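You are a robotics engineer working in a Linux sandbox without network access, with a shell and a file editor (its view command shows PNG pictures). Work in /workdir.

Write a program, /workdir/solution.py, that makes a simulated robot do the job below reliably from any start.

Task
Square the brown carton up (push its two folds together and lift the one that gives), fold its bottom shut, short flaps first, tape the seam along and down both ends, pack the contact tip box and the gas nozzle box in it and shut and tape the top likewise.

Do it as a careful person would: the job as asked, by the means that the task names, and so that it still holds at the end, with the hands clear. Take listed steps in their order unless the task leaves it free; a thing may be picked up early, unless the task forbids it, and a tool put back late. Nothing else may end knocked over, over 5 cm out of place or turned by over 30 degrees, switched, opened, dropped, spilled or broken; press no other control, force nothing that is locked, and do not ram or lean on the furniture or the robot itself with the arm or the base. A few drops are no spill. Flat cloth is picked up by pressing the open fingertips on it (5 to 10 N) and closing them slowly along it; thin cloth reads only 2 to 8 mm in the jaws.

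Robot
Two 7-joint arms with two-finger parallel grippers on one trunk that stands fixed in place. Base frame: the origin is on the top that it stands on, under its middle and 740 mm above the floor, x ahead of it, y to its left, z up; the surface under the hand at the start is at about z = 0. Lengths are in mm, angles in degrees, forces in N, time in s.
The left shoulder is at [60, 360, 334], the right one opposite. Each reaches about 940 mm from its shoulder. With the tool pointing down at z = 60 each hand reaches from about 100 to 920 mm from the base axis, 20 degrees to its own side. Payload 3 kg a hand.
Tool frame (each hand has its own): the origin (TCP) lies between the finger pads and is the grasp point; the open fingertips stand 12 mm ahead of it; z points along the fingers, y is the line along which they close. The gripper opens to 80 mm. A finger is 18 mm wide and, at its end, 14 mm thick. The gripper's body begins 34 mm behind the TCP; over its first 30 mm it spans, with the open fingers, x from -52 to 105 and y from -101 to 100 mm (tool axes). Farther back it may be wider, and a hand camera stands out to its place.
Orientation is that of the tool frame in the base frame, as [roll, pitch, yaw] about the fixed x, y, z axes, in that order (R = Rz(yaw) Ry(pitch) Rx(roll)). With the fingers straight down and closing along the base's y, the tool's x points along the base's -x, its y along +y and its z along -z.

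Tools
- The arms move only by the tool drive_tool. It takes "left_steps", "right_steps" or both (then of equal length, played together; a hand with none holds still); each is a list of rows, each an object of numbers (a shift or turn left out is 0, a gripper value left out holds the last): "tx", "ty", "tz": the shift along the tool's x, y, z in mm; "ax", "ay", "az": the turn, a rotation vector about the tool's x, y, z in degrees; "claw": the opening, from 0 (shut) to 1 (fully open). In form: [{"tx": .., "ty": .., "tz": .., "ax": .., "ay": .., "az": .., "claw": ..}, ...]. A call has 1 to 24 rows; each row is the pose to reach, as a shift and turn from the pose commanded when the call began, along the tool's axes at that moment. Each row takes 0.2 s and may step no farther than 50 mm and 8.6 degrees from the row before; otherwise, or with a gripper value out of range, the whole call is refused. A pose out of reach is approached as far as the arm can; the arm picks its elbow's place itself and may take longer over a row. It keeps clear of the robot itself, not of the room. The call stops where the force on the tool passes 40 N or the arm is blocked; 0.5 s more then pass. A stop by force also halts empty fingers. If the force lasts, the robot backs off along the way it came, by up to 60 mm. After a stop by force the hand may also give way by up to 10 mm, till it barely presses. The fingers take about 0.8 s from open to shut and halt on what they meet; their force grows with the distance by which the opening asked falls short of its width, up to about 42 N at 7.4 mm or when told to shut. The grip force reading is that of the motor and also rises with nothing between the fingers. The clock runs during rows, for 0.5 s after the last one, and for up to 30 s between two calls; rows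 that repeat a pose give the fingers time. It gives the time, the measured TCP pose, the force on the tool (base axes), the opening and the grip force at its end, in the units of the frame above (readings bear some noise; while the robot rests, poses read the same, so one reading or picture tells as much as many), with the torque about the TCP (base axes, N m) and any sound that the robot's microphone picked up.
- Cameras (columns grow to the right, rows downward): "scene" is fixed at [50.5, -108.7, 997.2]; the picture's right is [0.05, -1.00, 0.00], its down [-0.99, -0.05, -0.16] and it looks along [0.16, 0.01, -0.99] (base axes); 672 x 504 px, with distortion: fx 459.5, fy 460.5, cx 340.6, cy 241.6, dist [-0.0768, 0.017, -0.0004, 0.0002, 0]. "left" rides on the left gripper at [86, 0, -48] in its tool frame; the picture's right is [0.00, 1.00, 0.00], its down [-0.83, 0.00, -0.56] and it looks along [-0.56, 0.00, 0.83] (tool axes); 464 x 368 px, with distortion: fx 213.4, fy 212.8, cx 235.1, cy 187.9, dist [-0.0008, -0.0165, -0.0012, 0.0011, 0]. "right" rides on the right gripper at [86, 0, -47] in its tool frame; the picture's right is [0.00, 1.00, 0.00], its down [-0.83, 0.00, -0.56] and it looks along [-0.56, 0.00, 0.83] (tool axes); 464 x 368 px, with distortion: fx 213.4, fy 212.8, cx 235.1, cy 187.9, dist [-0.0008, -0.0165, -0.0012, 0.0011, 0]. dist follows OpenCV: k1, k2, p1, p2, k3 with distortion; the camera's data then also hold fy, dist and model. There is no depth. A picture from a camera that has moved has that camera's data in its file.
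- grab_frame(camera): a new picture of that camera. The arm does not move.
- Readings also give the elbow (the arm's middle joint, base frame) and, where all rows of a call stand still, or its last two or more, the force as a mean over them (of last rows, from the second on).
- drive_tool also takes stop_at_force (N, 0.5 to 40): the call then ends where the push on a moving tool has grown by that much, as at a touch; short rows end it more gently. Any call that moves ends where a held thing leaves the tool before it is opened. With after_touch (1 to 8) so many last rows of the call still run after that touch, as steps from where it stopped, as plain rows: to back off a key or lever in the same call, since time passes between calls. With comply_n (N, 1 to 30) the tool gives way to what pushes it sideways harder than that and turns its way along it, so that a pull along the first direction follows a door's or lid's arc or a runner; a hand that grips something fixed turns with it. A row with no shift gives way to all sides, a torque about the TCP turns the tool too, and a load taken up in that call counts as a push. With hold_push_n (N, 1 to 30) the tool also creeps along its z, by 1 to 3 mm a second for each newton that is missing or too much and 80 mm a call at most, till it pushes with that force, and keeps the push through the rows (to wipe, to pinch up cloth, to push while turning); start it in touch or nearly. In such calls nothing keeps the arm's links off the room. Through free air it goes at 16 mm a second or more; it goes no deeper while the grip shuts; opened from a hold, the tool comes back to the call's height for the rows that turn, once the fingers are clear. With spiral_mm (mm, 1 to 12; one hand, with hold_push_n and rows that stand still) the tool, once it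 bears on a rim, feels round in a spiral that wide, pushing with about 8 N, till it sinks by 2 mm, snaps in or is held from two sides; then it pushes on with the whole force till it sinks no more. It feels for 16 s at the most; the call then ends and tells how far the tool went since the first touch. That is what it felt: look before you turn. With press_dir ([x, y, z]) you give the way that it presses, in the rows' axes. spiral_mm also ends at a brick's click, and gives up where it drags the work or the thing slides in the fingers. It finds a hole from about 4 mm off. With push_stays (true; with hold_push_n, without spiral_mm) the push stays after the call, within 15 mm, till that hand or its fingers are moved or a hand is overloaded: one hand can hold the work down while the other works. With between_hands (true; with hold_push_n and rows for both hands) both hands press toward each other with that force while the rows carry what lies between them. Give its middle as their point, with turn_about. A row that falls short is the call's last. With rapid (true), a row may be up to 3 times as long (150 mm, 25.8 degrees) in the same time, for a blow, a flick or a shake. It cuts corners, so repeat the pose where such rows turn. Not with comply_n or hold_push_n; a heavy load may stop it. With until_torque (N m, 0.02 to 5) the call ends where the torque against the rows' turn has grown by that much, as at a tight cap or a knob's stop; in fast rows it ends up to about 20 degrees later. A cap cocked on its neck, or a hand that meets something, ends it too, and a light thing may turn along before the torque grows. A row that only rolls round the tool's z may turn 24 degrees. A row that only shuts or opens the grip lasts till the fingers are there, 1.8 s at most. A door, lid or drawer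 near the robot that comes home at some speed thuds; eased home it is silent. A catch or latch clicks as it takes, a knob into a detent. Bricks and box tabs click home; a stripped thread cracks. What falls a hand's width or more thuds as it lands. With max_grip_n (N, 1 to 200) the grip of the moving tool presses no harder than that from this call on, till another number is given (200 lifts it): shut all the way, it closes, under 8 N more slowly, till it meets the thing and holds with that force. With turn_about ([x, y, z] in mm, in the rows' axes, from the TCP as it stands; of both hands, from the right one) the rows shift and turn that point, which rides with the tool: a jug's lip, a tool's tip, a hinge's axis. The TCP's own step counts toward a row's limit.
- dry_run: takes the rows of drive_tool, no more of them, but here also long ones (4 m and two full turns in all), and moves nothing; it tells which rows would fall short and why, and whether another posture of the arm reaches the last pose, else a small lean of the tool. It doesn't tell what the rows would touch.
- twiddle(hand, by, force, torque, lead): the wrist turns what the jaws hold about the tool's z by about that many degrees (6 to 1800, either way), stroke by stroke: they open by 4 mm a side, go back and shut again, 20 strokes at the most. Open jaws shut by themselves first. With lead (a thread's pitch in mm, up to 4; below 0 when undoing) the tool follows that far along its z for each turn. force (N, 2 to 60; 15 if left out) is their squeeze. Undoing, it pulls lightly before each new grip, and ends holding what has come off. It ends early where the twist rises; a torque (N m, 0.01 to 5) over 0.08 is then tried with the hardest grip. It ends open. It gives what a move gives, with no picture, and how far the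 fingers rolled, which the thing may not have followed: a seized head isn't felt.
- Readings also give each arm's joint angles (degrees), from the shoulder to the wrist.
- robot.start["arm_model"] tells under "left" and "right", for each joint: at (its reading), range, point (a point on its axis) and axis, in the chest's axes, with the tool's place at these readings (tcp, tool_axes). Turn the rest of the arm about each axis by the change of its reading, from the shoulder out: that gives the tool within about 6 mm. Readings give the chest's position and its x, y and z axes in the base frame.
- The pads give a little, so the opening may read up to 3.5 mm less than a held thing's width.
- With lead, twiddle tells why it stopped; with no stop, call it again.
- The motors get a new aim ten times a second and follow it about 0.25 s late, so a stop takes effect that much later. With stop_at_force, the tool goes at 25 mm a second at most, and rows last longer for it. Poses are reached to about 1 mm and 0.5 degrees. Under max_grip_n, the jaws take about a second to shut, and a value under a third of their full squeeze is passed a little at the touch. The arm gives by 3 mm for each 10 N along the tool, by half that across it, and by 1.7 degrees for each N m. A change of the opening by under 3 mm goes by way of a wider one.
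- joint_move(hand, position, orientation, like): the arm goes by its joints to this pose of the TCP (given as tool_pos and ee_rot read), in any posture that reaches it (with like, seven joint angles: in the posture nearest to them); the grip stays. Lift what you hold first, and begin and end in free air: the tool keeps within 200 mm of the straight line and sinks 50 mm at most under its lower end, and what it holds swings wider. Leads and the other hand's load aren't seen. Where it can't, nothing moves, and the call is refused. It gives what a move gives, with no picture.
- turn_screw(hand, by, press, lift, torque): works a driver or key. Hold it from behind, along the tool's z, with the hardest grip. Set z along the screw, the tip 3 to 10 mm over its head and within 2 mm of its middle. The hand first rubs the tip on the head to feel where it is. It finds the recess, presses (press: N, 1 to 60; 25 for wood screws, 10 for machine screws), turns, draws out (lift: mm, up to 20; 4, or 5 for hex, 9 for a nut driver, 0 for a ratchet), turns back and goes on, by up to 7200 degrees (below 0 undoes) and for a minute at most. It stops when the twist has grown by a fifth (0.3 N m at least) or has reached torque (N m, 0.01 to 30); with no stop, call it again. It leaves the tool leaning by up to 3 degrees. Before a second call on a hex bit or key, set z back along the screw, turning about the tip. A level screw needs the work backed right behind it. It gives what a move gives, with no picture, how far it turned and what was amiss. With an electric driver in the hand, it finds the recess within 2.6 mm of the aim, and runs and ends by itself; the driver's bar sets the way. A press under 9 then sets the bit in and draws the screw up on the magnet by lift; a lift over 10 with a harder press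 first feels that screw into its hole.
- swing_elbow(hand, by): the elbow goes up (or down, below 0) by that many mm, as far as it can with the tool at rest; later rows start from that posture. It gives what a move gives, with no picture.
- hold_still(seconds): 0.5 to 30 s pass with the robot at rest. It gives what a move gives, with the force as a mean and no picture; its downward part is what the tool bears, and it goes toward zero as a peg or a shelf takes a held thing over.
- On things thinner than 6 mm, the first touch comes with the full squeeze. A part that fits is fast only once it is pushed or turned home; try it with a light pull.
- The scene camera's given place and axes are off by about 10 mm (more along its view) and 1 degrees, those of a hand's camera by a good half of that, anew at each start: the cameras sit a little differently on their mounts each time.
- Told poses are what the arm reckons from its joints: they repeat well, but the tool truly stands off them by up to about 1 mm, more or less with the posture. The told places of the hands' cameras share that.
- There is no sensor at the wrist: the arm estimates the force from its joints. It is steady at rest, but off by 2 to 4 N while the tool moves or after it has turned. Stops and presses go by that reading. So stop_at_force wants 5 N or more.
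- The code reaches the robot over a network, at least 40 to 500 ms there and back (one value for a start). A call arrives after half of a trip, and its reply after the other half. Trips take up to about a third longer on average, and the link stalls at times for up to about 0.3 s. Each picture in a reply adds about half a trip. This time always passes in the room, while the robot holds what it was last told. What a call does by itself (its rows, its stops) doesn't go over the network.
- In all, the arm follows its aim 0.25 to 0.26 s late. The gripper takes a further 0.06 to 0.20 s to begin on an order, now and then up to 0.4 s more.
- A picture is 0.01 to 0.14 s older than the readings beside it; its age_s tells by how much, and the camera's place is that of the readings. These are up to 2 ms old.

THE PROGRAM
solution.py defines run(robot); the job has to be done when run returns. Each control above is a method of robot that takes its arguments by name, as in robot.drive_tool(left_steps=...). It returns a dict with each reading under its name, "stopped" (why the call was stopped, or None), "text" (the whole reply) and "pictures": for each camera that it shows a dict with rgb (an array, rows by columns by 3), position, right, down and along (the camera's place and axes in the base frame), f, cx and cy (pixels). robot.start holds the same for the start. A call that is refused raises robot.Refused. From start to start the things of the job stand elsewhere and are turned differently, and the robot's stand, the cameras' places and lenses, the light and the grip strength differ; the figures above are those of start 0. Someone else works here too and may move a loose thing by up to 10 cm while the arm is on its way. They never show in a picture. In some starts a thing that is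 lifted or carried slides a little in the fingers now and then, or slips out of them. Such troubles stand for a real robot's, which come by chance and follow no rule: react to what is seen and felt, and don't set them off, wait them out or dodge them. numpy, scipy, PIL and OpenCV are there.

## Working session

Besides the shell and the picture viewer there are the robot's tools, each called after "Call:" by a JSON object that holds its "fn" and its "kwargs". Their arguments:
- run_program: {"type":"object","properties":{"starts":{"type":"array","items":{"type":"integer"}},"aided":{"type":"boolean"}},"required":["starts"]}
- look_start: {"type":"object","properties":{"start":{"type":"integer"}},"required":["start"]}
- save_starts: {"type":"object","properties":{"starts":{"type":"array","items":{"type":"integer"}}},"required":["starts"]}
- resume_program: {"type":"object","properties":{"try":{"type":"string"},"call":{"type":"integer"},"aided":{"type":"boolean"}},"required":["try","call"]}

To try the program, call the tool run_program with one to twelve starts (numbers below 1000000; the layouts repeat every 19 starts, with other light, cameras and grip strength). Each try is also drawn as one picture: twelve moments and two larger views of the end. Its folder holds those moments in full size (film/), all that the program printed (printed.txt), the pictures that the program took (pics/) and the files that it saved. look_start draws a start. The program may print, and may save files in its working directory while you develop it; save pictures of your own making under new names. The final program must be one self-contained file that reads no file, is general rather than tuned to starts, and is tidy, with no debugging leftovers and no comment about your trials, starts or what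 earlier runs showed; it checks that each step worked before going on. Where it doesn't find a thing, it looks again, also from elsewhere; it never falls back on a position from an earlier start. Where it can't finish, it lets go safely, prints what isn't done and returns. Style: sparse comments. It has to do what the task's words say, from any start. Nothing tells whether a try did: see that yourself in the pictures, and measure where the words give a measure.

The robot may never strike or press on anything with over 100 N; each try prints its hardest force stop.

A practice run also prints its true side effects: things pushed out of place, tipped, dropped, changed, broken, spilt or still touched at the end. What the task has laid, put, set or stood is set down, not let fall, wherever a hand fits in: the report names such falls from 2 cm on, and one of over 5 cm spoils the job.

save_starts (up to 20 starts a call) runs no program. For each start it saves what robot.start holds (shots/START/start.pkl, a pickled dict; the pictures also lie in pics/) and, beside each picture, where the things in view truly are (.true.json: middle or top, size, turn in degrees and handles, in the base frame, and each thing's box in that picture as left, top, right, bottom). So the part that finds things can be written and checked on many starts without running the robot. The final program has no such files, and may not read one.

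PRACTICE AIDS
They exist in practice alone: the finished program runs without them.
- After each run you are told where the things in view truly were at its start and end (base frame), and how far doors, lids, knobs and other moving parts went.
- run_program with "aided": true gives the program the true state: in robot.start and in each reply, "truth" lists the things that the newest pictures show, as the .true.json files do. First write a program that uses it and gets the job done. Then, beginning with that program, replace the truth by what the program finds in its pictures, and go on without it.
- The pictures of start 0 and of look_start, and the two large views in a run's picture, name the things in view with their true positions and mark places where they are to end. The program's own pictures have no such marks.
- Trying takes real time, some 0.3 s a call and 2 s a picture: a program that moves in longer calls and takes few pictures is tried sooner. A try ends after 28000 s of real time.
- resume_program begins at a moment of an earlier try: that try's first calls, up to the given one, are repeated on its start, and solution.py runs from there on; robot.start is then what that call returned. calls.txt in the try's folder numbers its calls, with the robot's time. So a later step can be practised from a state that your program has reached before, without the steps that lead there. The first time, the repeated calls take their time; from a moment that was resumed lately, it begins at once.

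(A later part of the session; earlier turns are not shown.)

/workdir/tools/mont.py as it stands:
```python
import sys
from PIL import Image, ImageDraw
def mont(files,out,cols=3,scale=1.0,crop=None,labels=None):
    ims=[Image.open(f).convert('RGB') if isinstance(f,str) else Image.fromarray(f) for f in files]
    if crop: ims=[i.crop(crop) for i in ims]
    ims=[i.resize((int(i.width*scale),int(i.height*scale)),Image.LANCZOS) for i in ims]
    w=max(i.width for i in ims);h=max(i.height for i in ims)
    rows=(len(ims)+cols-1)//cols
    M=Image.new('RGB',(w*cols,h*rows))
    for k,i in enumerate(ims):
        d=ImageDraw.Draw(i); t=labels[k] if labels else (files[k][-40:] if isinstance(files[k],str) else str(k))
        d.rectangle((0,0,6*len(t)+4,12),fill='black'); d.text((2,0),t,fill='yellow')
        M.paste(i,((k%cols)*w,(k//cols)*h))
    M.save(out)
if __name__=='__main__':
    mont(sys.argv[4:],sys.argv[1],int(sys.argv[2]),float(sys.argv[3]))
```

Call:
{"fn": "run_program", "kwargs": {"starts": [17]}}

```text
start 17: the program ran to its end; ended at 16 s after 20 calls; force stops 0; side effects: none; picture: runs/003_start17/film.png
truly, at the start (base frame, mm): brown carton middle [353.0, 46.0, 2.0], turned 163.0 degrees; contact tip box middle [297.0, -134.0, 14.0], turned -72.0 degrees; brown carton inside top [365.0, 84.0, 74.0], turned 163.0 degrees; gas nozzle box middle [420.0, -169.0, 18.0], turned 137.0 degrees; brown carton left bottom flap middle [405.0, 111.0, 8.0], turned to 0.0 degrees (shut 90.0, open 0.0); brown carton front bottom flap middle [377.0, 124.0, 2.0], turned to 0.0 degrees (shut 90.0, open 0.0); brown carton left wall middle [382.0, 37.0, 8.0], turned to 2.0 degrees (shut 90.0, open 0.0); brown carton back bottom flap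 middle [244.0, 166.0, 11.0], turned to 0.0 degrees (shut 90.0, open 0.0); brown carton left top flap middle [359.0, -37.0, 8.0], turned to 0.0 degrees (shut 90.0, open 0.0); red tape gun middle [308.0, 404.0, 29.0], turned 161.0 degrees; brown carton front top flap middle [329.0, -31.0, 2.0], turned to 0.0 degrees (shut 90.0, open 0.0); brown carton back wall middle [220.0, 88.0, 11.0], turned to 178.0 degrees (shut 90.0, open 0.0)
truly, at the end (base frame, mm): brown carton middle [353.0, 46.0, 2.0], turned 163.0 degrees; contact tip box middle [297.0, -134.0, 14.0], turned -72.0 degrees; brown carton inside top [365.0, 84.0, 74.0], turned 163.0 degrees; gas nozzle box middle [420.0, -169.0, 18.0], turned 137.0 degrees; red tape gun middle [308.0, 404.0, 29.0], turned 161.0 degrees; brown carton back bottom flap middle [244.0, 166.0, 11.0], turned to 0.0 degrees (shut 90.0, open 0.0); brown carton right bottom flap middle [214.0, 171.0, 4.0], turned to -0.0 degrees (shut 90.0, open 0.0); brown carton front bottom flap middle [377.0, 124.0, 2.0], turned to 0.0 degrees (shut 90.0, open 0.0); brown carton left bottom flap middle [405.0, 111.0, 8.0], turned to 0.0 degrees (shut 90.0, open 0.0); brown carton back wall middle [220.0, 88.0, 11.0], turned to 178.0 degrees (shut 90.0, open 0.0); brown carton left wall middle [382.0, 37.0, 8.0], turned to 2.0 degrees (shut 90.0, open 0.0)
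truly, parts that move: brown carton left bottom flap turns from 90 (shut) to 0 (open) degrees: 0 at the start, 0 to 0 on the way, 0 at the end; brown carton front bottom flap turns from 90 (shut) to 0 (open) degrees: 0 at the start, 0 to 0 on the way, 0 at the end; brown carton left wall turns from 90 (shut) to 0 (open) degrees: 2 at the start, 2 to 2 on the way, 2 at the end; brown carton back bottom flap turns from 90 (shut) to 0 (open) degrees: 0 at the start, 0 to 0 on the way, 0 at the end; brown carton left top flap turns from 90 (shut) to 0 (open) degrees: 0 at the start, 0 to 0 on the way, 0 at the end; brown carton front top flap turns from 90 (shut) to 0 (open) degrees: 0 at the start, 0 to 0 on the way, 0 at the end; brown carton back wall turns from 90 (shut) to 0 (open) degrees: 178 at the start, 178 to 178 on the way, 178 at the end; brown carton right bottom flap turns from 90 (shut) to 0 (open) degrees: -0 at the start, -0 to -0 on the way, -0 at the end
[417.8 400.  184.9] [417.8, 401.0, 184.7] None [-91.3, -98.9, 79.0, 147.8, 76.6, 108.1, 118.5]
[276.1 430.  141.7] [275.5, 428.9, 142.5] None [-72.0, -85.9, 83.7, 173.2, 74.1, 91.2, 115.2]
[220.  420.8 123.1] [273.7, 428.4, 141.7] None [-71.4, -85.6, 83.6, 173.7, 74.2, 90.8, 113.1]
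[300.  322.2 146.6] [274.2, 427.8, 141.9] None [-70.6, -85.8, 83.7, 174.0, 74.5, 90.5, 113.2]
[206.3 457.2 140.1] [272.3, 428.8, 142.5] None [-72.0, -98.7, 87.2, 173.8, 79.5, 102.9, 106.0]
[380.  379.6 139.7] [275.7, 427.8, 142.5] None [-72.1, -98.4, 87.1, 173.4, 79.5, 102.5, 103.9]
[270.4 400.  197.8] [275.6, 427.9, 142.5] None [-72.1, -98.4, 87.1, 173.4, 79.5, 102.5, 103.9]
[330.  489.6 197.8] [286.1, 440.9, 153.1] None [-78.7, -98.6, 84.1, 171.4, 78.7, 103.4, 119.1]
[200.  449.2 123.1] [285.4, 442.0, 153.0] None [-78.8, -98.6, 84.1, 171.5, 78.8, 103.3, 118.8]
[183.4 485.7 120.2] [284.3, 443.8, 153.0] None [-80.0, -98.2, 83.8, 171.3, 78.5, 103.6, 118.7]
```

```bash
cd /workdir; ls runs/003_start17/pics; python3 tools/mont.py v/a.png 2 2 runs/003_start17/pics/{003,005,009,017}_left.png
```

```text
000_left.json
000_left.png
000_right.json
000_right.png
000_scene.json
000_scene.png
003_left.json
003_left.png
005_left.json
005_left.png
007_left.json
007_left.png
009_left.json
009_left.png
011_left.json
011_left.png
014_left.json
014_left.png
016_left.json
016_left.png
018_left.json
018_left.png
020_left.json
020_left.png
022_left.json
022_left.pngTraceback (most recent call last):
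  File "/workdir/tools/mont.py", line 16, in <module>
    mont(sys.argv[4:],sys.argv[1],int(sys.argv[2]),float(sys.argv[3]))
    ~~~~^^^^^^^^^^^^^^^^^^^^^^^^^^^^^^^^^^^^^^^^^^^^^^^^^^^^^^^^^^^^^^
  File "/workdir/tools/mont.py", line 4, in mont
    ims=[Image.open(f).convert('RGB') if isinstance(f,str) else Image.fromarray(f) for f in files]
         ~~~~~~~~~~^^^
    fp = builtins.open(filename, "rb")
FileNotFoundError: [Errno 2] No such file or directory: 'runs/003_start17/pics/017_left.png'
```

View /workdir/v/a.png

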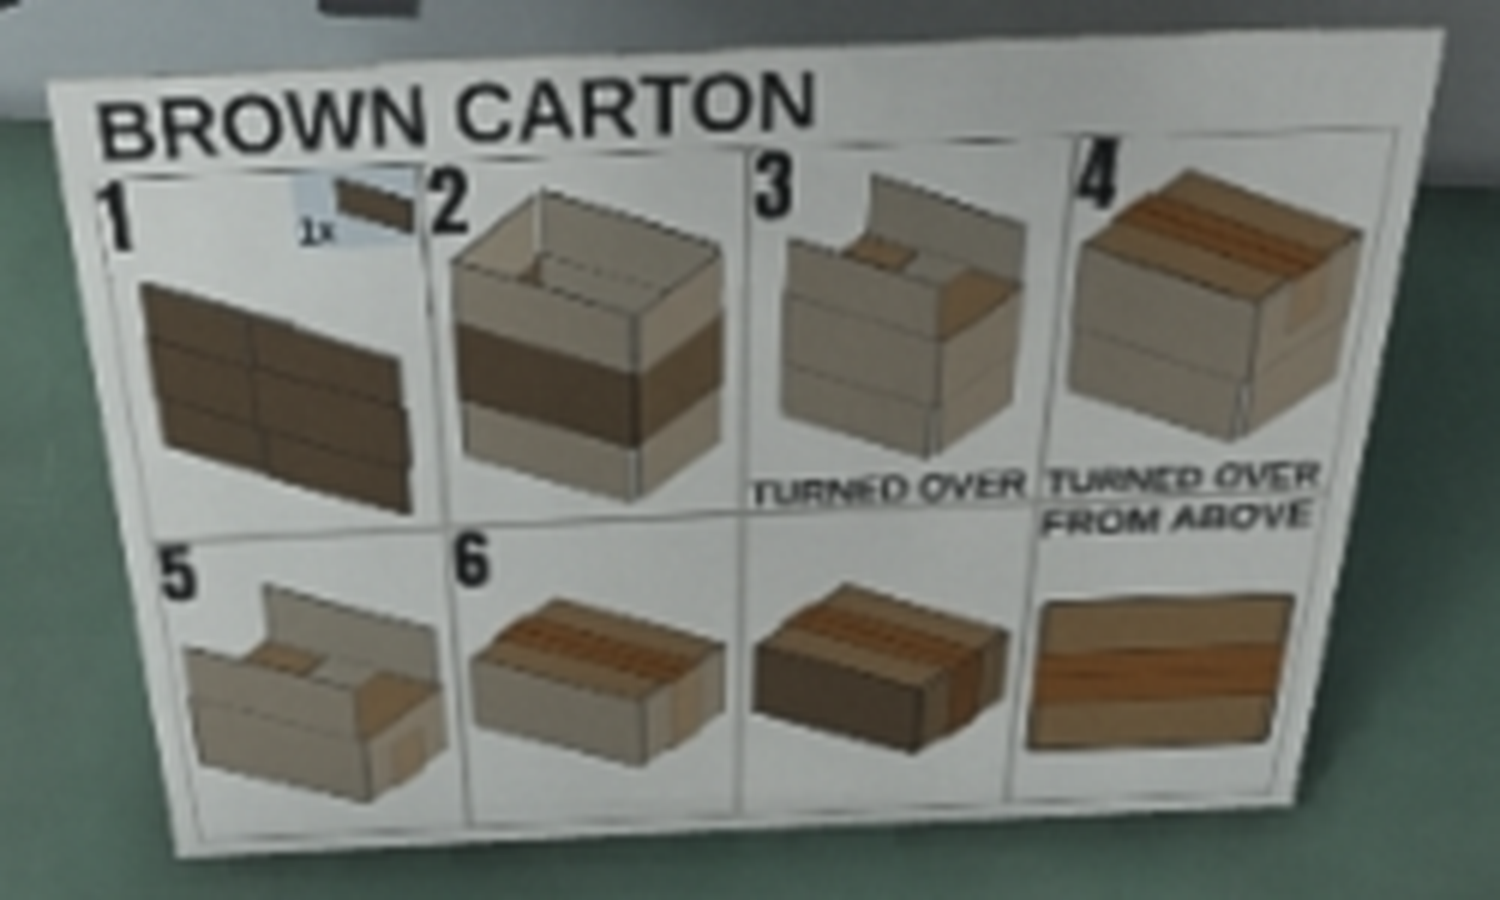

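```bash
cd /workdir; python3 tools/mont.py v/a.png 2 2 runs/003_start17/pics/{003,005,009,018}_left.png
```

```text
(no output)
```

View /workdir/v/a.png

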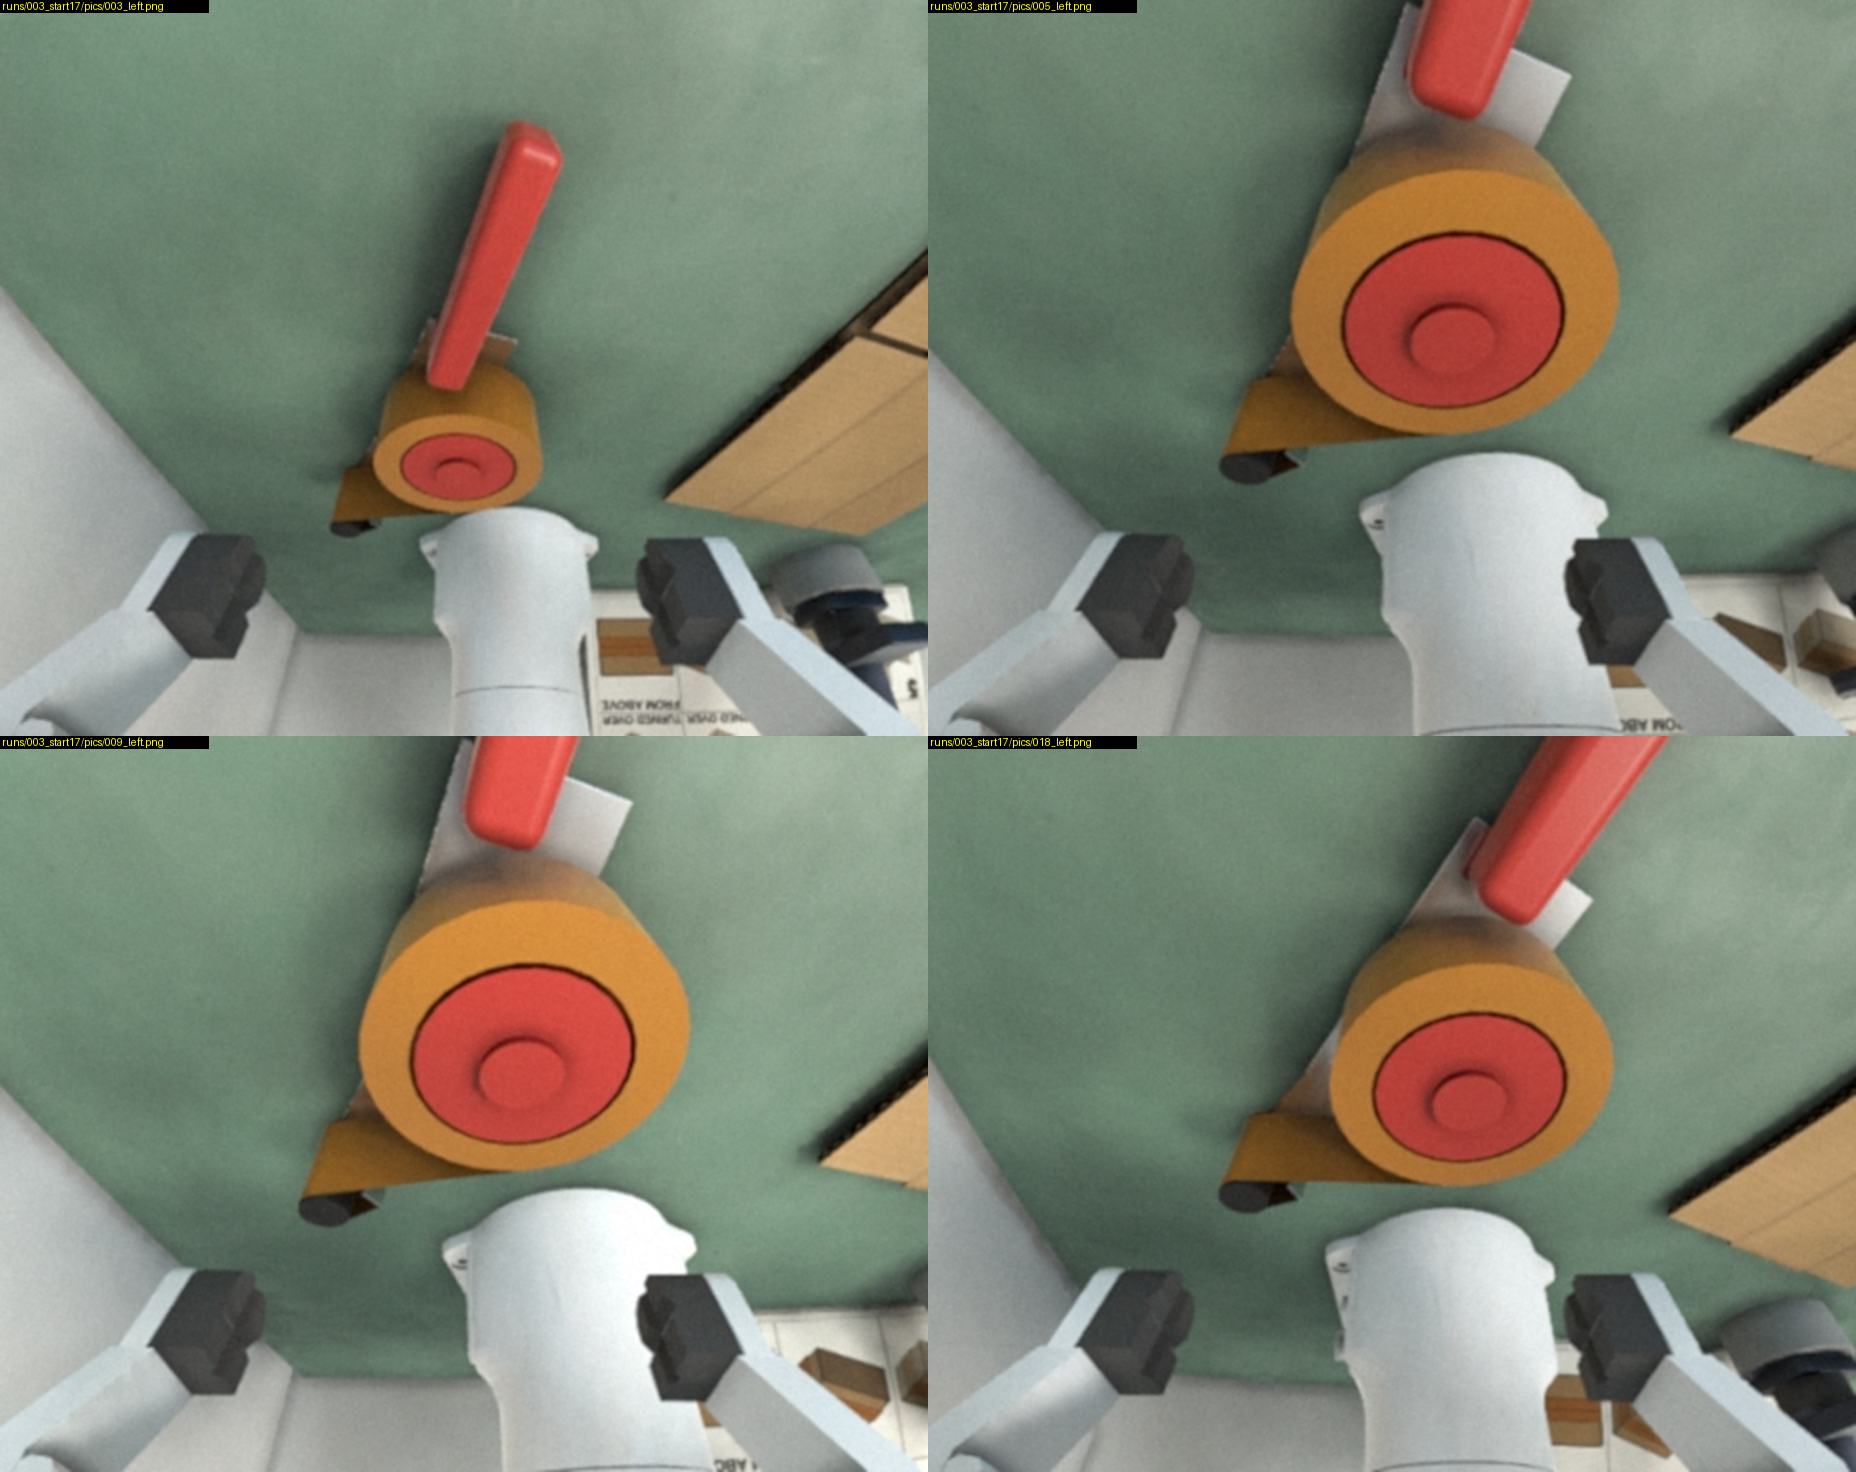

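```bash
cd /workdir; cat > tools/kin.py <<'E'
import numpy as np
from scipy.spatial.transform import Rotation as Rot
def dh(a,d,al,th):
    ca,sa,c,s=np.cos(al),np.sin(al),np.cos(th),np.sin(th)
    return np.array([[c,-s,0,a],[s*ca,c*ca,-sa,-d*sa],[s*sa,c*sa,ca,d*ca],[0,0,0,1]])
h=np.pi/2
DH=[(0,334,0),(0,0,-h),(0,316,h),(82.5,0,h),(-82.5,384,-h),(0,0,h),(88,0,h)]
def fkstd(q,y):
    T=np.eye(4);T[:3,3]=[60,y,0];F=[]
    for (a,d,al),t in zip(DH,q):
        T=T@dh(a,d,al,t);F.append(T)
    return F
E
python3 - <<'E'
import sys,pickle,itertools;sys.path.insert(0,'tools')
from kin import *
np.set_printoptions(precision=3,suppress=True,linewidth=200)
for a,y in(('left',360),('right',-360)):
  for s in (0,4,7):
    d=pickle.load(open(f'shots/{s}/start.pkl','rb'));m=d['arm_model'][a]
    J=np.radians(m['at']);best=[]
    for sg in itertools.product((1,-1),repeat=4):
        q=np.array([sg[0]*J[0],J[1],sg[1]*J[2],-J[3],sg[2]*J[4],np.pi-J[5],sg[3]*J[6]])
        F=fkstd(q,y);Tt=np.eye(4);Tt[:3,:3]=np.array(m['tool_axes']).T;Tt[:3,3]=np.array(m['tcp'])+[0,0,334]
        D=np.linalg.inv(F[-1])@Tt
        best.append((np.linalg.norm(D[:2,3]),sg,D[:3,3],Rot.from_matrix(D[:3,:3]).as_rotvec(degrees=True)))
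    best.sort(key=lambda x:x[0]);print(a,m['at'],m['range'][6]);print(best[0],best[1])
    print([np.round(np.dot(F[i][:3,2],m['axis'][i]),2) for i in range(7)])
E
```

```text
left [31.2, 27.69, 4.6, 84.7, -2.3, 67.74, 36.2] [-209.0, 119.0]
(np.float64(0.0439457283828717), (-1, -1, -1, -1), array([  0.012,   0.042, 206.911]), array([  -0.01 ,    0.002, -180.   ])) (np.float64(0.04394572838287795), (-1, -1, -1, 1), array([  0.044,   0.001, 206.911]), array([  0.005,  -0.006, 107.6  ]))
[np.float64(-1.0), np.float64(1.0), np.float64(-1.0), np.float64(-1.0), np.float64(-1.0), np.float64(-1.0), np.float64(-1.0)]
left [-32.75, -26.29, 1.06, 155.55, 0.62, 50.79, -32.19] [-209.0, 119.0]
(np.float64(0.029921835886613294), (-1, -1, -1, 1), array([  0.001,  -0.03 , 206.918]), array([  -0.006,   -0.   , -115.618])) (np.float64(0.029921835886669818), (-1, -1, -1, -1), array([ -0.026,  -0.014, 206.918]), array([  -0.007,    0.004, -179.998]))
[np.float64(-1.0), np.float64(1.0), np.float64(-1.0), np.float64(-1.0), np.float64(-1.0), np.float64(-1.0), np.float64(-1.0)]
left [7.0, -60.01, -19.63, 163.25, -17.45, 75.91, 1.27] [-209.0, 119.0]
(np.float64(0.014272641647021298), (-1, -1, -1, 1), array([  0.007,   0.012, 206.958]), array([ -0.   ,  -0.002, 177.461])) (np.float64(0.014272641647110139), (-1, -1, -1, -1), array([  0.007,   0.013, 206.958]), array([   0.   ,    0.002, -179.999]))
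[np.float64(-1.0), np.float64(1.0), np.float64(-1.0), np.float64(-1.0), np.float64(-1.0), np.float64(-1.0), np.float64(-1.0)]
right [-20.52, -27.41, 2.3, 159.43, 1.46, 47.99, -19.26] [-209.0, 119.0]
(np.float64(0.0684965973863703), (1, 1, 1, 1), array([  0.067,   0.013, 206.908]), array([  0.016,   0.013, 179.999])) (np.float64(0.06849659738646231), (1, 1, 1, -1), array([  0.061,  -0.032, 206.908]), array([  0.016,   0.006, 141.479]))
[np.float64(1.0), np.float64(0.75), np.float64(0.95), np.float64(-0.8), np.float64(0.88), np.float64(-0.78), np.float64(1.0)]
right [40.66, 11.87, 4.71, 112.56, -1.21, 55.6, 45.93] [-209.0, 119.0]
(np.float64(0.05336119528075341), (1, 1, 1, 1), array([ -0.048,   0.022, 207.056]), array([ -0.015,   0.01 , 179.989])) (np.float64(0.05336119528077144), (1, 1, 1, -1), array([ -0.021,  -0.049, 207.056]), array([  0.012,   0.003, -88.151]))
[np.float64(1.0), np.float64(0.15), np.float64(0.96), np.float64(0.01), np.float64(0.3), np.float64(0.03), np.float64(1.0)]
right [26.37, 25.17, 5.92, 97.81, -3.01, 57.09, 33.36] [-209.0, 119.0]
(np.float64(0.04559486783264098), (1, 1, 1, 1), array([  0.045,  -0.003, 206.989]), array([  0.004,  -0.002, 179.998])) (np.float64(0.045594867832814724), (1, 1, 1, -1), array([  0.021,   0.041, 206.989]), array([  -0.003,   -0.001, -113.282]))
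[np.float64(1.0), np.float64(0.61), np.float64(0.93), np.float64(-0.44), np.float64(0.57), np.float64(-0.4), np.float64(1.0)]
```

```bash
cd /workdir; cat > tools/vis0.py <<'E'
import numpy as np, json, cv2
from PIL import Image
def load(p):
    c=json.load(open(p.replace('.png','.json')));c['rgb']=np.array(Image.open(p).convert('RGB'));return c
def project(c,P):
    P=np.asarray(P,float);d=P-np.array(c['position'])
    z=d@np.array(c['along']);x=d@np.array(c['right'])/z;y=d@np.array(c['down'])/z
    k1,k2,p1,p2,k3=c['dist'];r2=np.minimum(x*x+y*y,2.5);g=1+k1*r2+k2*r2*r2+k3*r2**3
    u=c['f']*(x*g+2*p1*x*y+p2*(r2+2*x*x))+c['cx'];v=c['fy']*(y*g+p1*(r2+2*y*y)+2*p2*x*y)+c['cy']
    return np.where(z>1,u,-1e4),np.where(z>1,v,-1e4)
def rect(c,T,xr,yr,s=4,grid=10):
    """plane T (4x4), columns x, rows -y"""
    xs=np.arange(xr[0],xr[1],1/s);ys=np.arange(yr[1],yr[0],-1/s);X,Y=np.meshgrid(xs,ys)
    P=T[:3,3]+X[...,None]*T[:3,0]+Y[...,None]*T[:3,1]
    u,v=project(c,P);im=cv2.remap(c['rgb'],u.astype('f4'),v.astype('f4'),cv2.INTER_CUBIC)
    if grid:
        o=im.copy()
        for x in range(int(np.ceil(xr[0]/grid))*grid,xr[1],grid):
            k=int((x-xr[0])*s);cv2.line(o,(k,0),(k,len(ys)),(255,255,255),1)
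            if x%(2*grid)==0:cv2.putText(im,str(x),(k+1,len(ys)-4),0,.4,(255,255,0))
        for y in range(int(np.ceil(yr[0]/grid))*grid,yr[1],grid):
            k=int((yr[1]-y)*s);cv2.line(o,(0,k),(len(xs),k),(255,255,255),1)
            if y%(2*grid)==0:cv2.putText(im,str(y),(2,k-1),0,.4,(255,255,0))
        im=cv2.addWeighted(im,.8,o,.2,0)
    return im
def plane(p,yaw):
    T=np.eye(4);a=np.radians(yaw);T[:2,:2]=[[np.cos(a),-np.sin(a)],[np.sin(a),np.cos(a)]];T[:3,3]=p;return T
E
python3 - <<'E'
import sys;sys.path.insert(0,'tools')
from vis0 import *;from mont import mont
d='runs/003_start17/pics/'
ims=[rect(load(d+f+'_left.png'),plane([308,404,z],161),(-170,170),(-80,80),s=3) for f,z in(('003',46),('018',46),('003',54),('005',54),('018',54),('005',2))]
mont(ims,'v/a.png',2)
E
```

```text
(no output)
```

View /workdir/v/a.png

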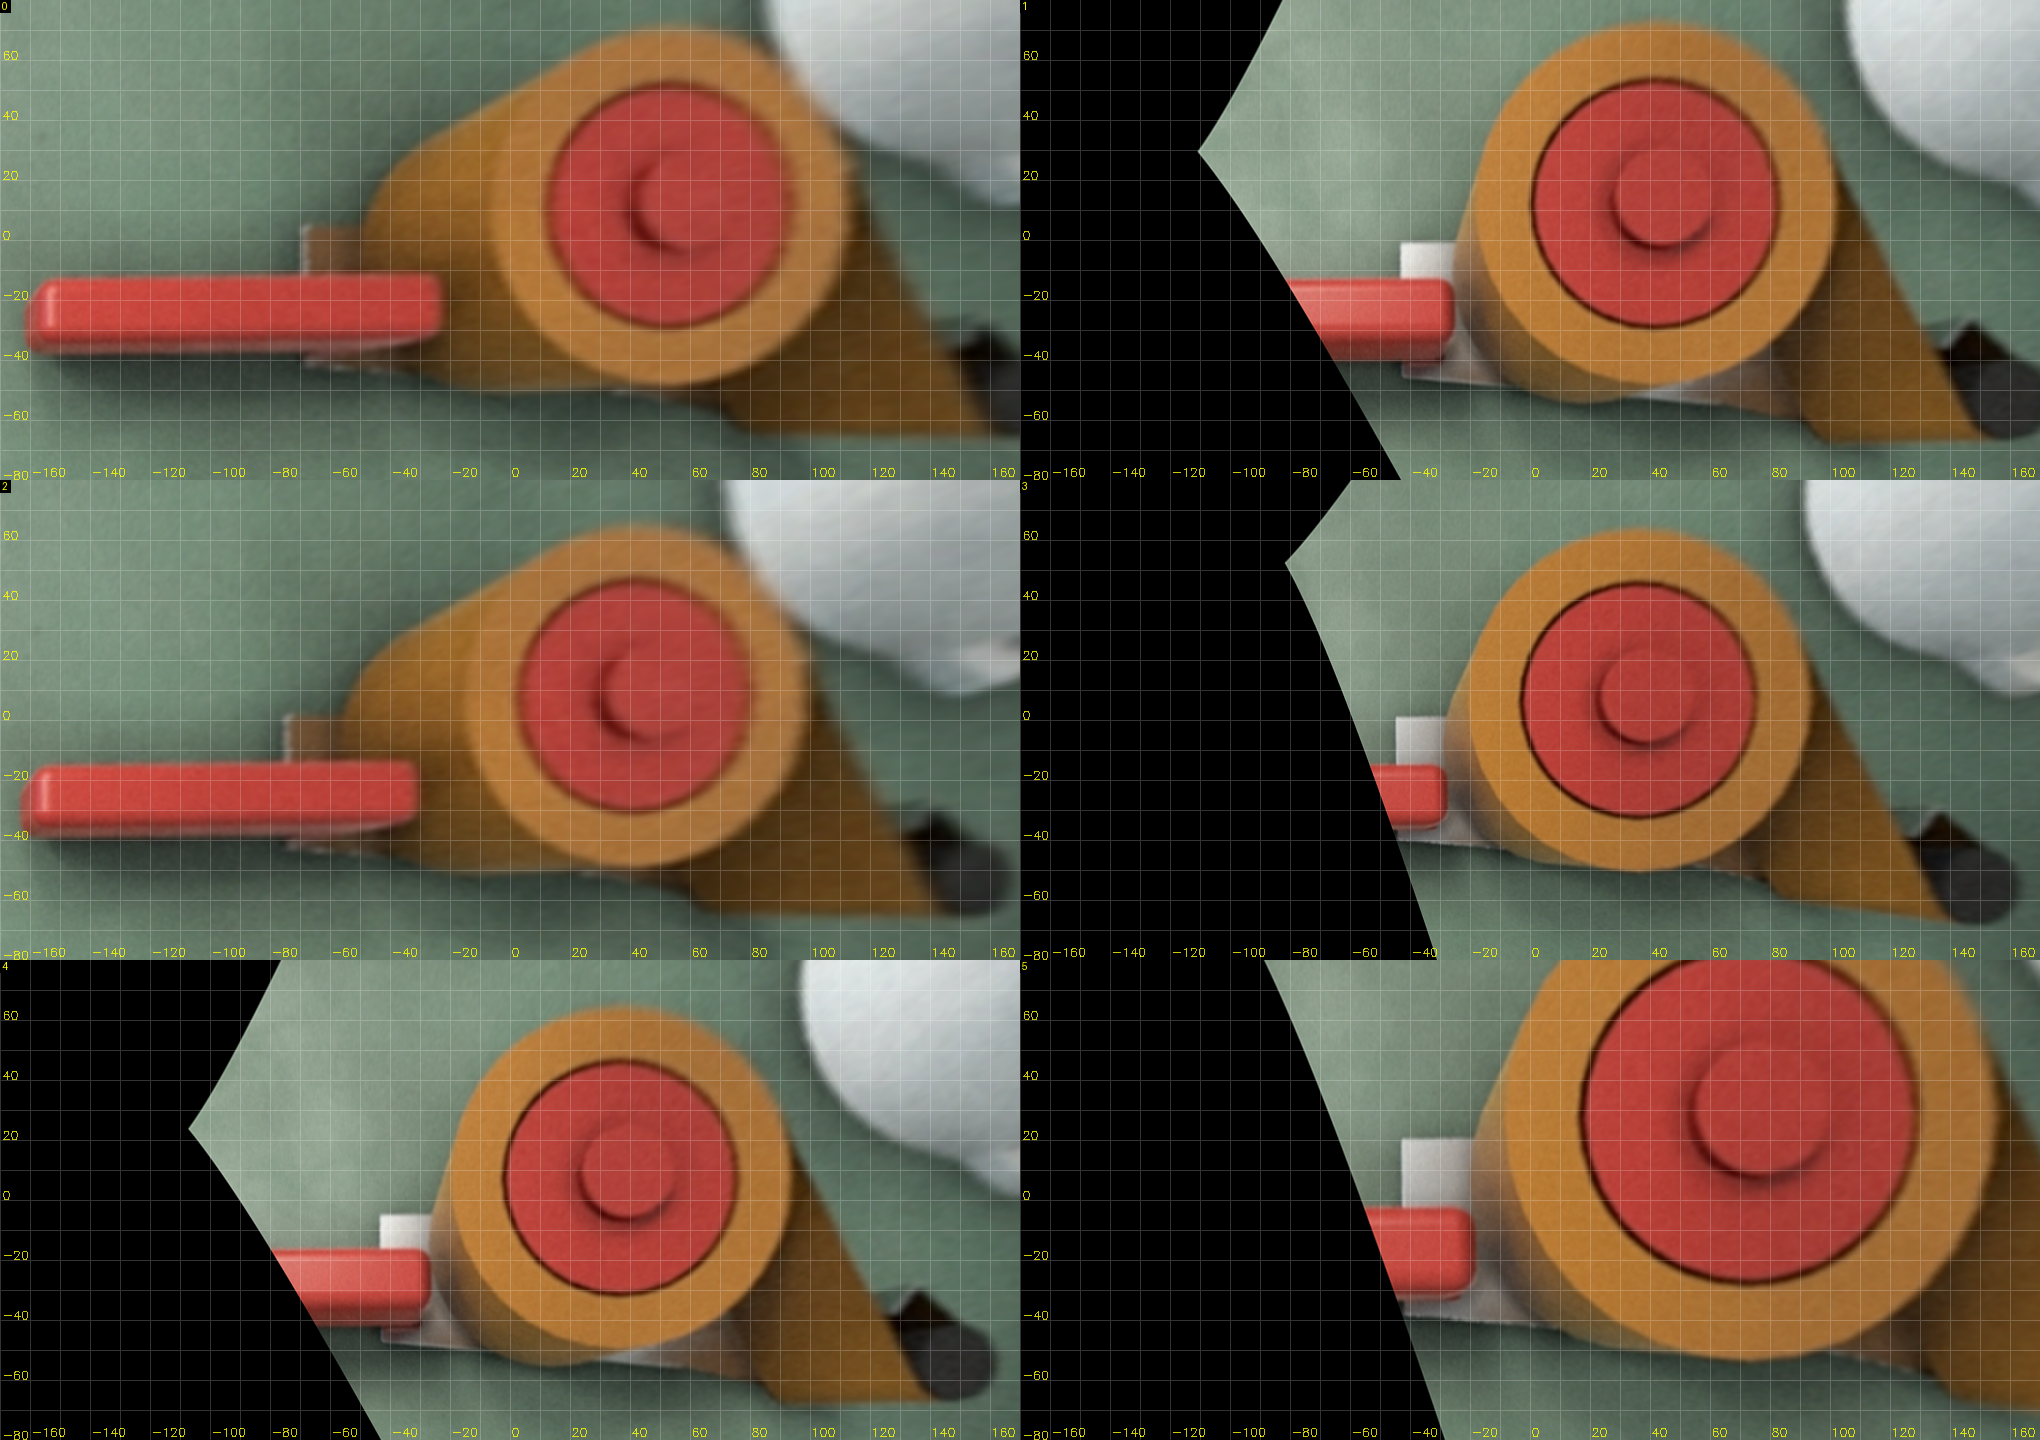

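```bash
cd /workdir
cat > tools/lib1.py <<'E'
import numpy as np, os, sys, json, time
from scipy.spatial.transform import Rotation as Rot
np.set_printoptions(precision=1,suppress=True,linewidth=200)
inv=np.linalg.inv
def tr(x=0,y=0,z=0):
    T=np.eye(4);T[:3,3]=x if np.ndim(x) else (x,y,z);return T
def rot(ax,deg):
    T=np.eye(4);v=np.eye(3)['xyz'.index(ax)] if isinstance(ax,str) else np.array(ax)/np.linalg.norm(ax)
    T[:3,:3]=Rot.from_rotvec(v*deg,degrees=True).as_matrix();return T
rx=lambda d:rot('x',d);ry=lambda d:rot('y',d);rz=lambda d:rot('z',d)
def down(p,yaw,tilt=0,roll=0): return tr(p)@rz(yaw)@rx(roll)@ry(180+tilt)
def lookat(target,dist,yaw,tilt):
    T=down([0,0,0],yaw,tilt)
    T[:3,3]=np.array(target)-T[:3,:3]@(np.array([86,0,-48])+dist*np.array([-.56,0,.83]));return T
def rv(T): return Rot.from_matrix(T[:3,:3]).as_rotvec(degrees=True)
def gap(A,B): return np.linalg.norm(A[:3,3]-B[:3,3]),np.linalg.norm(rv(A[:3,:3].T@B[:3,:3]))
def mix(A,B,s):
    T=np.eye(4);T[:3,:3]=A[:3,:3]@Rot.from_rotvec(rv(A[:3,:3].T@B[:3,:3])*s,degrees=True).as_matrix();T[:3,3]=A[:3,3]+(B[:3,3]-A[:3,3])*s;return T
class Bot:
    def __init__(s,robot):
        s.robot=robot;s.r=robot.start;s.cmd={a:s.pose(a) for a in('left','right')};s.v=True
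    def pose(s,a):
        T=np.eye(4);T[:3,:3]=Rot.from_euler('xyz',s.r[a+'_ee_rot'],degrees=True).as_matrix();T[:3,3]=s.r[a+'_tool_pos'];return T
    def F(s,a): return np.array(s.r[a+'_ft_force'])
    def log(s,arms,tag=''):
        r=s.r
        for a in arms:
            print(f"{r['time']:.1f} {tag} {a[0]} p{np.array(r[a+'_tool_pos'])} err{s.pose(a)[:3,3]-s.cmd[a][:3,3]} {gap(s.pose(a),s.cmd[a])[1]:.1f}d F{s.F(a)} M{r[a+'_ft_torque']} w{r[a+'_grip_width']} q{np.round(r[a+'_joint angles']).astype(int)}",r['stopped'] or '',*[f'{k}:{v}' for k,v in r.items() if not k.startswith(('left','right','chest','time','text','stopped','truth','pictures'))])
    def go(s,left=None,right=None,v=45,w=8.2,claw={},hold=0,tag='',**kw):
        way={a:(p if isinstance(p,list) else [p]) for a,p in(('left',left),('right',right)) if p is not None}
        n=max(len(p) for p in way.values())
        way={a:[s.cmd[a]]+p+[p[-1]]*(n-len(p)) for a,p in way.items()}
        rows={a:[] for a in way}
        for i in range(n):
            m=max(int(max(g[0]/v,g[1]/w)-1e-6)+1 for g in(gap(p[i],p[i+1]) for p in way.values()))
            for a,p in way.items(): rows[a]+=[mix(p[i],p[i+1],k/m) for k in range(1,m+1)]
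        for a in rows: rows[a]+=[rows[a][-1]]*hold
        N=len(rows[a])
        for i in range(0,N,24):
            arg={}
            for a in rows:
                arg[a+'_steps']=[]
                for T in rows[a][i:i+24]:
                    D=inv(s.cmd[a])@T;d=dict(zip(('tx','ty','tz','ax','ay','az'),map(float,np.r_[D[:3,3],rv(D)])))
                    if a in claw:d['claw']=claw[a]/80
                    arg[a+'_steps'].append(d)
            s.r=s.robot.drive_tool(**arg,**kw)
            for a in rows: s.cmd[a]=rows[a][i:i+24][-1]
            if s.v:s.log(rows,tag)
            bad=False
            for a in rows:
                g=gap(s.pose(a),s.cmd[a])
                if s.r['stopped'] or g[0]>15 or g[1]>6 or 'hold_push_n' in kw: s.cmd[a]=s.pose(a);bad=True
            if bad and 'hold_push_n' not in kw: return False
        return True
    def grip(s,a,w,**kw): return s.go(**{a:s.cmd[a]},claw={a:w},tag='grip',**kw)
    def joint(s,a,T,like=None):
        kw={} if like is None else dict(like=[float(x) for x in like])
        s.r=s.robot.joint_move(hand=a,position=T[:3,3].tolist(),orientation=Rot.from_matrix(T[:3,:3]).as_euler('xyz',degrees=True).tolist(),**kw)
        s.cmd[a]=T;s.log([a],'joint')
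        if gap(s.pose(a),T)[0]>3:s.cmd[a]=s.pose(a)
    def wait(s,t=.5):
        s.r=s.robot.hold_still(seconds=t);s.log(('left','right'),'wait')
    def pic(s,*cams):
        for c in cams:
            r=s.robot.grab_frame(camera=c)
            if 'truth' in r: s.truth(r)
        return r['pictures'][c]
    def truth(s,r):
        o=[]
        for t in r['truth']:
            n=t['name'].replace('brown carton','c').replace(' flap','').replace('bottom','bot')
            if 'now' in t:o.append(f"{n}={t['now']:.0f}")
            elif 'centre' in t and n in('c','red tape gun'):o.append(f"{n}@{t['centre']} yaw{t['yaw']} tilt{t['tilt']}")
            elif 'top' in t:o.append(f"{n}@{t['top']} yaw{t['yaw']}")
            elif not any(k in n for k in('box','leaflet')):o.append(str(t))
        print('   T:','; '.join(sorted(o)))
E
cat > solution.py <<'E'
import sys; sys.path.insert(0,'/workdir/tools')
from lib1 import *
def run(robot):
    b=Bot(robot)
    G=tr(308,404,29)@rz(161)
    g=G@down([-55,-18,0],0)
    g=G@down([-55,-18,0],180)
    b.go(left=tr(0,0,150)@g)
    b.go(left=g,claw={'left':50})
    b.wait()
    b.grip('left',0)
    b.go(left=tr(0,0,60)@g,v=10)
    b.wait(1)
    b.go(left=tr(0,0,150)@g)
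    GT=inv(G)@g
    G2=tr(380,120,200)@rz(-110)
    b.go(left=G2@GT)
    b.wait(1)
    b.pic('scene')
    p=(G2@[142,-51,0,1])[:3]
    for yaw,tilt,d in((90,0,130),(90,25,130),(90,45,130),(45,45,130),(135,45,130)):
        b.go(right=lookat(p,d+40,yaw,-tilt))
        b.pic('right')
E
```

```text
(no output)
```

Call:
{"fn": "run_program", "kwargs": {"starts": [17], "aided": true}}

```text
start 17: the program ran to its end; ended at 26 s after 20 calls; force stops 0; side effects: tape gun is still touched; picture: runs/004_start17/film.png
truly, at the start (base frame, mm): brown carton middle [353.0, 46.0, 2.0], turned 163.0 degrees; contact tip box middle [297.0, -134.0, 14.0], turned -72.0 degrees; brown carton inside top [365.0, 84.0, 74.0], turned 163.0 degrees; gas nozzle box middle [420.0, -169.0, 18.0], turned 137.0 degrees; brown carton left bottom flap middle [405.0, 111.0, 8.0], turned to 0.0 degrees (shut 90.0, open 0.0); brown carton front bottom flap middle [377.0, 124.0, 2.0], turned to 0.0 degrees (shut 90.0, open 0.0); brown carton left wall middle [382.0, 37.0, 8.0], turned to 2.0 degrees (shut 90.0, open 0.0); brown carton back bottom flap middle [244.0, 166.0, 11.0], turned to 0.0 degrees (shut 90.0, open 0.0); brown carton left top flap middle [359.0, -37.0, 8.0], turned to 0.0 degrees (shut 90.0, open 0.0); red tape gun middle [308.0, 404.0, 29.0], turned 161.0 degrees; brown carton front top flap middle [329.0, -31.0, 2.0], turned to 0.0 degrees (shut 90.0, open 0.0); brown carton back wall middle [220.0, 88.0, 11.0], turned to 178.0 degrees (shut 90.0, open 0.0)
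truly, at the end (base frame, mm): brown carton middle [353.0, 46.0, 2.0], turned 163.0 degrees; contact tip box middle [297.0, -134.0, 14.0], turned -72.0 degrees; brown carton inside top [365.0, 84.0, 74.0], turned 163.0 degrees; gas nozzle box middle [420.0, -169.0, 18.0], turned 137.0 degrees; red tape gun middle [379.0, 121.0, 200.0], turned -110.0 degrees; brown carton left bottom flap middle [405.0, 111.0, 8.0], turned to 0.0 degrees (shut 90.0, open 0.0); brown carton front bottom flap middle [377.0, 124.0, 2.0], turned to 0.0 degrees (shut 90.0, open 0.0); brown carton back bottom flap middle [244.0, 166.0, 11.0], turned to 0.0 degrees (shut 90.0, open 0.0); brown carton left wall middle [382.0, 37.0, 8.0], turned to 2.0 degrees (shut 90.0, open 0.0); brown carton left top flap middle [359.0, -37.0, 8.0], turned to 0.0 degrees (shut 90.0, open 0.0); brown carton front top flap middle [329.0, -31.0, 2.0], turned to 0.0 degrees (shut 90.0, open 0.0); brown carton back wall middle [220.0, 88.0, 11.0], turned to 178.0 degrees (shut 90.0, open 0.0); brown carton back top flap middle [195.0, 10.0, 11.0], turned to 0.0 degrees (shut 90.0, open 0.0); brown carton right top flap middle [168.0, 23.0, 4.0], turned to -0.0 degrees (shut 90.0, open 0.0)
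truly, parts that move: brown carton left bottom flap turns from 90 (shut) to 0 (open) degrees: 0 at the start, 0 to 0 on the way, 0 at the end; brown carton front bottom flap turns from 90 (shut) to 0 (open) degrees: 0 at the start, 0 to 0 on the way, 0 at the end; brown carton left wall turns from 90 (shut) to 0 (open) degrees: 2 at the start, 2 to 2 on the way, 2 at the end; brown carton back bottom flap turns from 90 (shut) to 0 (open) degrees: 0 at the start, 0 to 0 on the way, 0 at the end; brown carton left top flap turns from 90 (shut) to 0 (open) degrees: 0 at the start, 0 to 0 on the way, 0 at the end; brown carton front top flap turns from 90 (shut) to 0 (open) degrees: 0 at the start, 0 to 0 on the way, 0 at the end; brown carton back wall turns from 90 (shut) to 0 (open) degrees: 178 at the start, 178 to 178 on the way, 178 at the end; brown carton back top flap turns from 90 (shut) to 0 (open) degrees: 0 at the start, 0 to 0 on the way, 0 at the end
 0.4 -0.3] 0.3d F[ 0.9  1.1 -3.3] M[0.52, -0.09, -0.25] w22.0 q[  9 -19  22 160  12  38  91] 
15.1 wait r p[ 656.8 -236.9  288. ] err[ 0.1 -0.1 -0.2] 0.0d F[ 0.   0.9 -0.6] M[0.03, 0.0, 0.14] w80.0 q[  7  13   5 108  -1  59  12] 
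   T: c back bot=0; c back top=0; c back wall=178; c front bot=0; c front top=0; c inside@[365.0, 84.0, 74.0] yaw163.0; c left bot=0; c left top=0; c left wall=2; c right top=-0; c@[353.0, 46.0, 2.0] yaw163.0 tilt0; red tape gun@[379.0, 121.0, 200.0] yaw-110.0 tilt0
18.1  r p[282.7  -5.8 293.2] err[-0.8 -0.6  0.1] 0.4d F[2.7 3.2 4.1] M[-0.29, 0.08, -0.18] w80.0 q[ 34 -21  23 145  10  55 -40] 
   T: c back bot=0; c back top=0; c back wall=178; c front bot=0; c front top=0; c inside@[365.0, 84.0, 74.0] yaw163.0; c left bot=0; c left top=0; c left wall=2; c right top=-0; c@[353.0, 46.0, 2.0] yaw163.0 tilt0; red tape gun@[379.0, 121.0, 200.0] yaw-110.0 tilt0
19.6  r p[283.3 -44.2 280.6] err[-0.2 -0.5  0.1] 0.1d F[0.3 3.8 4.1] M[-0.56, -0.1, -0.09] w80.0 q[ 46 -33   7 164  36  34 -65] 
   T: c back bot=0; c back top=0; c back wall=178; c front bot=0; c front top=0; c inside@[365.0, 84.0, 74.0] yaw163.0; c left bot=0; c left top=0; c left wall=2; c right top=-0; c@[353.0, 46.0, 2.0] yaw163.0 tilt0; red tape gun@[379.0, 121.0, 200.0] yaw-110.0 tilt0
21.1  r p[283.6 -68.4 259.9] err[ 0.1 -0.1  0.6] 0.3d F[-0.5  4.3  2.1] M[-0.46, -0.25, -0.1] w80.0 q[  65  -37  -16  172   68   20 -102] 
   T: c back bot=0; c back top=0; c back wall=178; c front bot=0; c front top=0; c inside@[365.0, 84.0, 74.0] yaw163.0; c left bot=0; c left top=0; c left wall=2; c right top=-0; c@[353.0, 46.0, 2.0] yaw163.0 tilt0; red tape gun@[379.0, 121.0, 200.0] yaw-110.0 tilt0
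23.0  r p[232.  -48.2 259.7] err[-0.4 -1.1  0.4] 0.3d F[0.3 0.8 1.5] M[0.03, 0.02, -0.11] w80.0 q[  33  -31   47  158  152   -8 -115] 
   T: c back bot=0; c back top=0; c back wall=178; c front bot=0; c front top=0; c inside@[365.0, 84.0, 74.0] yaw163.0; c left bot=0; c left top=0; c left wall=2; c right top=-0; c@[353.0, 46.0, 2.0] yaw163.0 tilt0; red tape gun@[379.0, 121.0, 200.0] yaw-110.0 tilt0
26.1  r p[335.2 -47.6 258.9] err[ 0.5 -0.5 -0.4] 0.3d F[2.2 4.  4.2] M[-0.67, -0.22, 0.14] w80.0 q[  58  -11  -26  145   45   64 -129] 
   T: c back bot=0; c back top=0; c back wall=178; c front bot=0; c front top=0; c inside@[365.0, 84.0, 74.0] yaw163.0; c left bot=0; c left top=0; c left wall=2; c right top=-0; c@[353.0, 46.0, 2.0] yaw163.0 tilt0; red tape gun@[379.0, 121.0, 200.0] yaw-110.0 tilt0
```

```bash
cd /workdir; head -11 runs/004_start17/printed.txt | cut -c1-170; python3 tools/mont.py v/a.png 3 1.4 $(ls runs/004_start17/pics/*_right.png | tail -5) $(ls runs/004_start17/pics/*_scene.png | tail -1)
```

```text
2.1  l p[365.2 403.4 179.1] err[-0.7  0.3  0.1] 0.4d F[ 0.  -1.9 -1. ] M[0.1, 0.07, 0.08] w80.0 q[  0 -27 -10 172  -8  35 -22] 
3.5  l p[365.9 403.5  29.5] err[0.  0.4 0.5] 0.3d F[-0.1 -1.2  0.7] M[0.15, 0.1, -0.02] w49.9 q[ -6  13   4 168  22  -2 -44] 
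4.7 wait l p[365.6 403.5  28.9] err[-0.3  0.4 -0.1] 0.3d F[ 0. -1.  1.] M[0.08, 0.02, -0.06] w49.9 q[ -6  14   4 168  22  -2 -44] 
4.7 wait r p[ 656.8 -236.9  288. ] err[ 0.1 -0.1 -0.2] 0.0d F[0.7 0.5 0.8] M[0.02, 0.04, 0.02] w80.0 q[  7  13   5 108  -1  59  12] 
5.9 grip l p[365.7 403.3  29. ] err[-0.2  0.2  0. ] 0.3d F[-0.2 -2.1  0.7] M[0.06, -0.31, -0.05] w22.0 q[ -6  14   4 168  22  -2 -44] 
7.8  l p[365.6 403.2  89. ] err[-0.3  0.1  0. ] 0.3d F[-0.2 -1.9 -5.2] M[0.21, -0.3, -0.07] w22.0 q[ 11  -4 -21 172  -7  12 -22] 
9.4 wait l p[366.  403.3  89.2] err[0.1 0.2 0.2] 0.3d F[ 0.2 -2.3 -4.8] M[0.22, -0.27, -0.04] w22.0 q[ 11  -4 -21 172  -7  12 -22] 
9.4 wait r p[ 656.8 -236.8  288. ] err[ 0.1  0.  -0.2] 0.0d F[0.7 1.  0.8] M[-0.01, -0.01, 0.05] w80.0 q[  7  13   5 108  -1  59  12] 
10.4  l p[365.9 403.2 178.3] err[ 0.   0.1 -0.7] 0.2d F[-0.2 -1.2 -4.4] M[0.09, -0.29, -0.06] w22.0 q[  6 -27 -18 171 -14  36 -18] 
13.4  l p[381.7 177.8 199.8] err[-0.2 -0.  -0.2] 0.5d F[ 1.4  0.8 -2.9] M[0.53, -0.04, -0.24] w22.0 q[  9 -19  22 160  11  39  91] 
15.1 wait l p[381.8 178.2 199.7] err[-0.1  0.4 -0.3] 0.3d F[ 0.9  1.1 -3.3] M[0.52, -0.09, -0.25] w22.0 q[  9 -19  22 160  12  38  91] 
```

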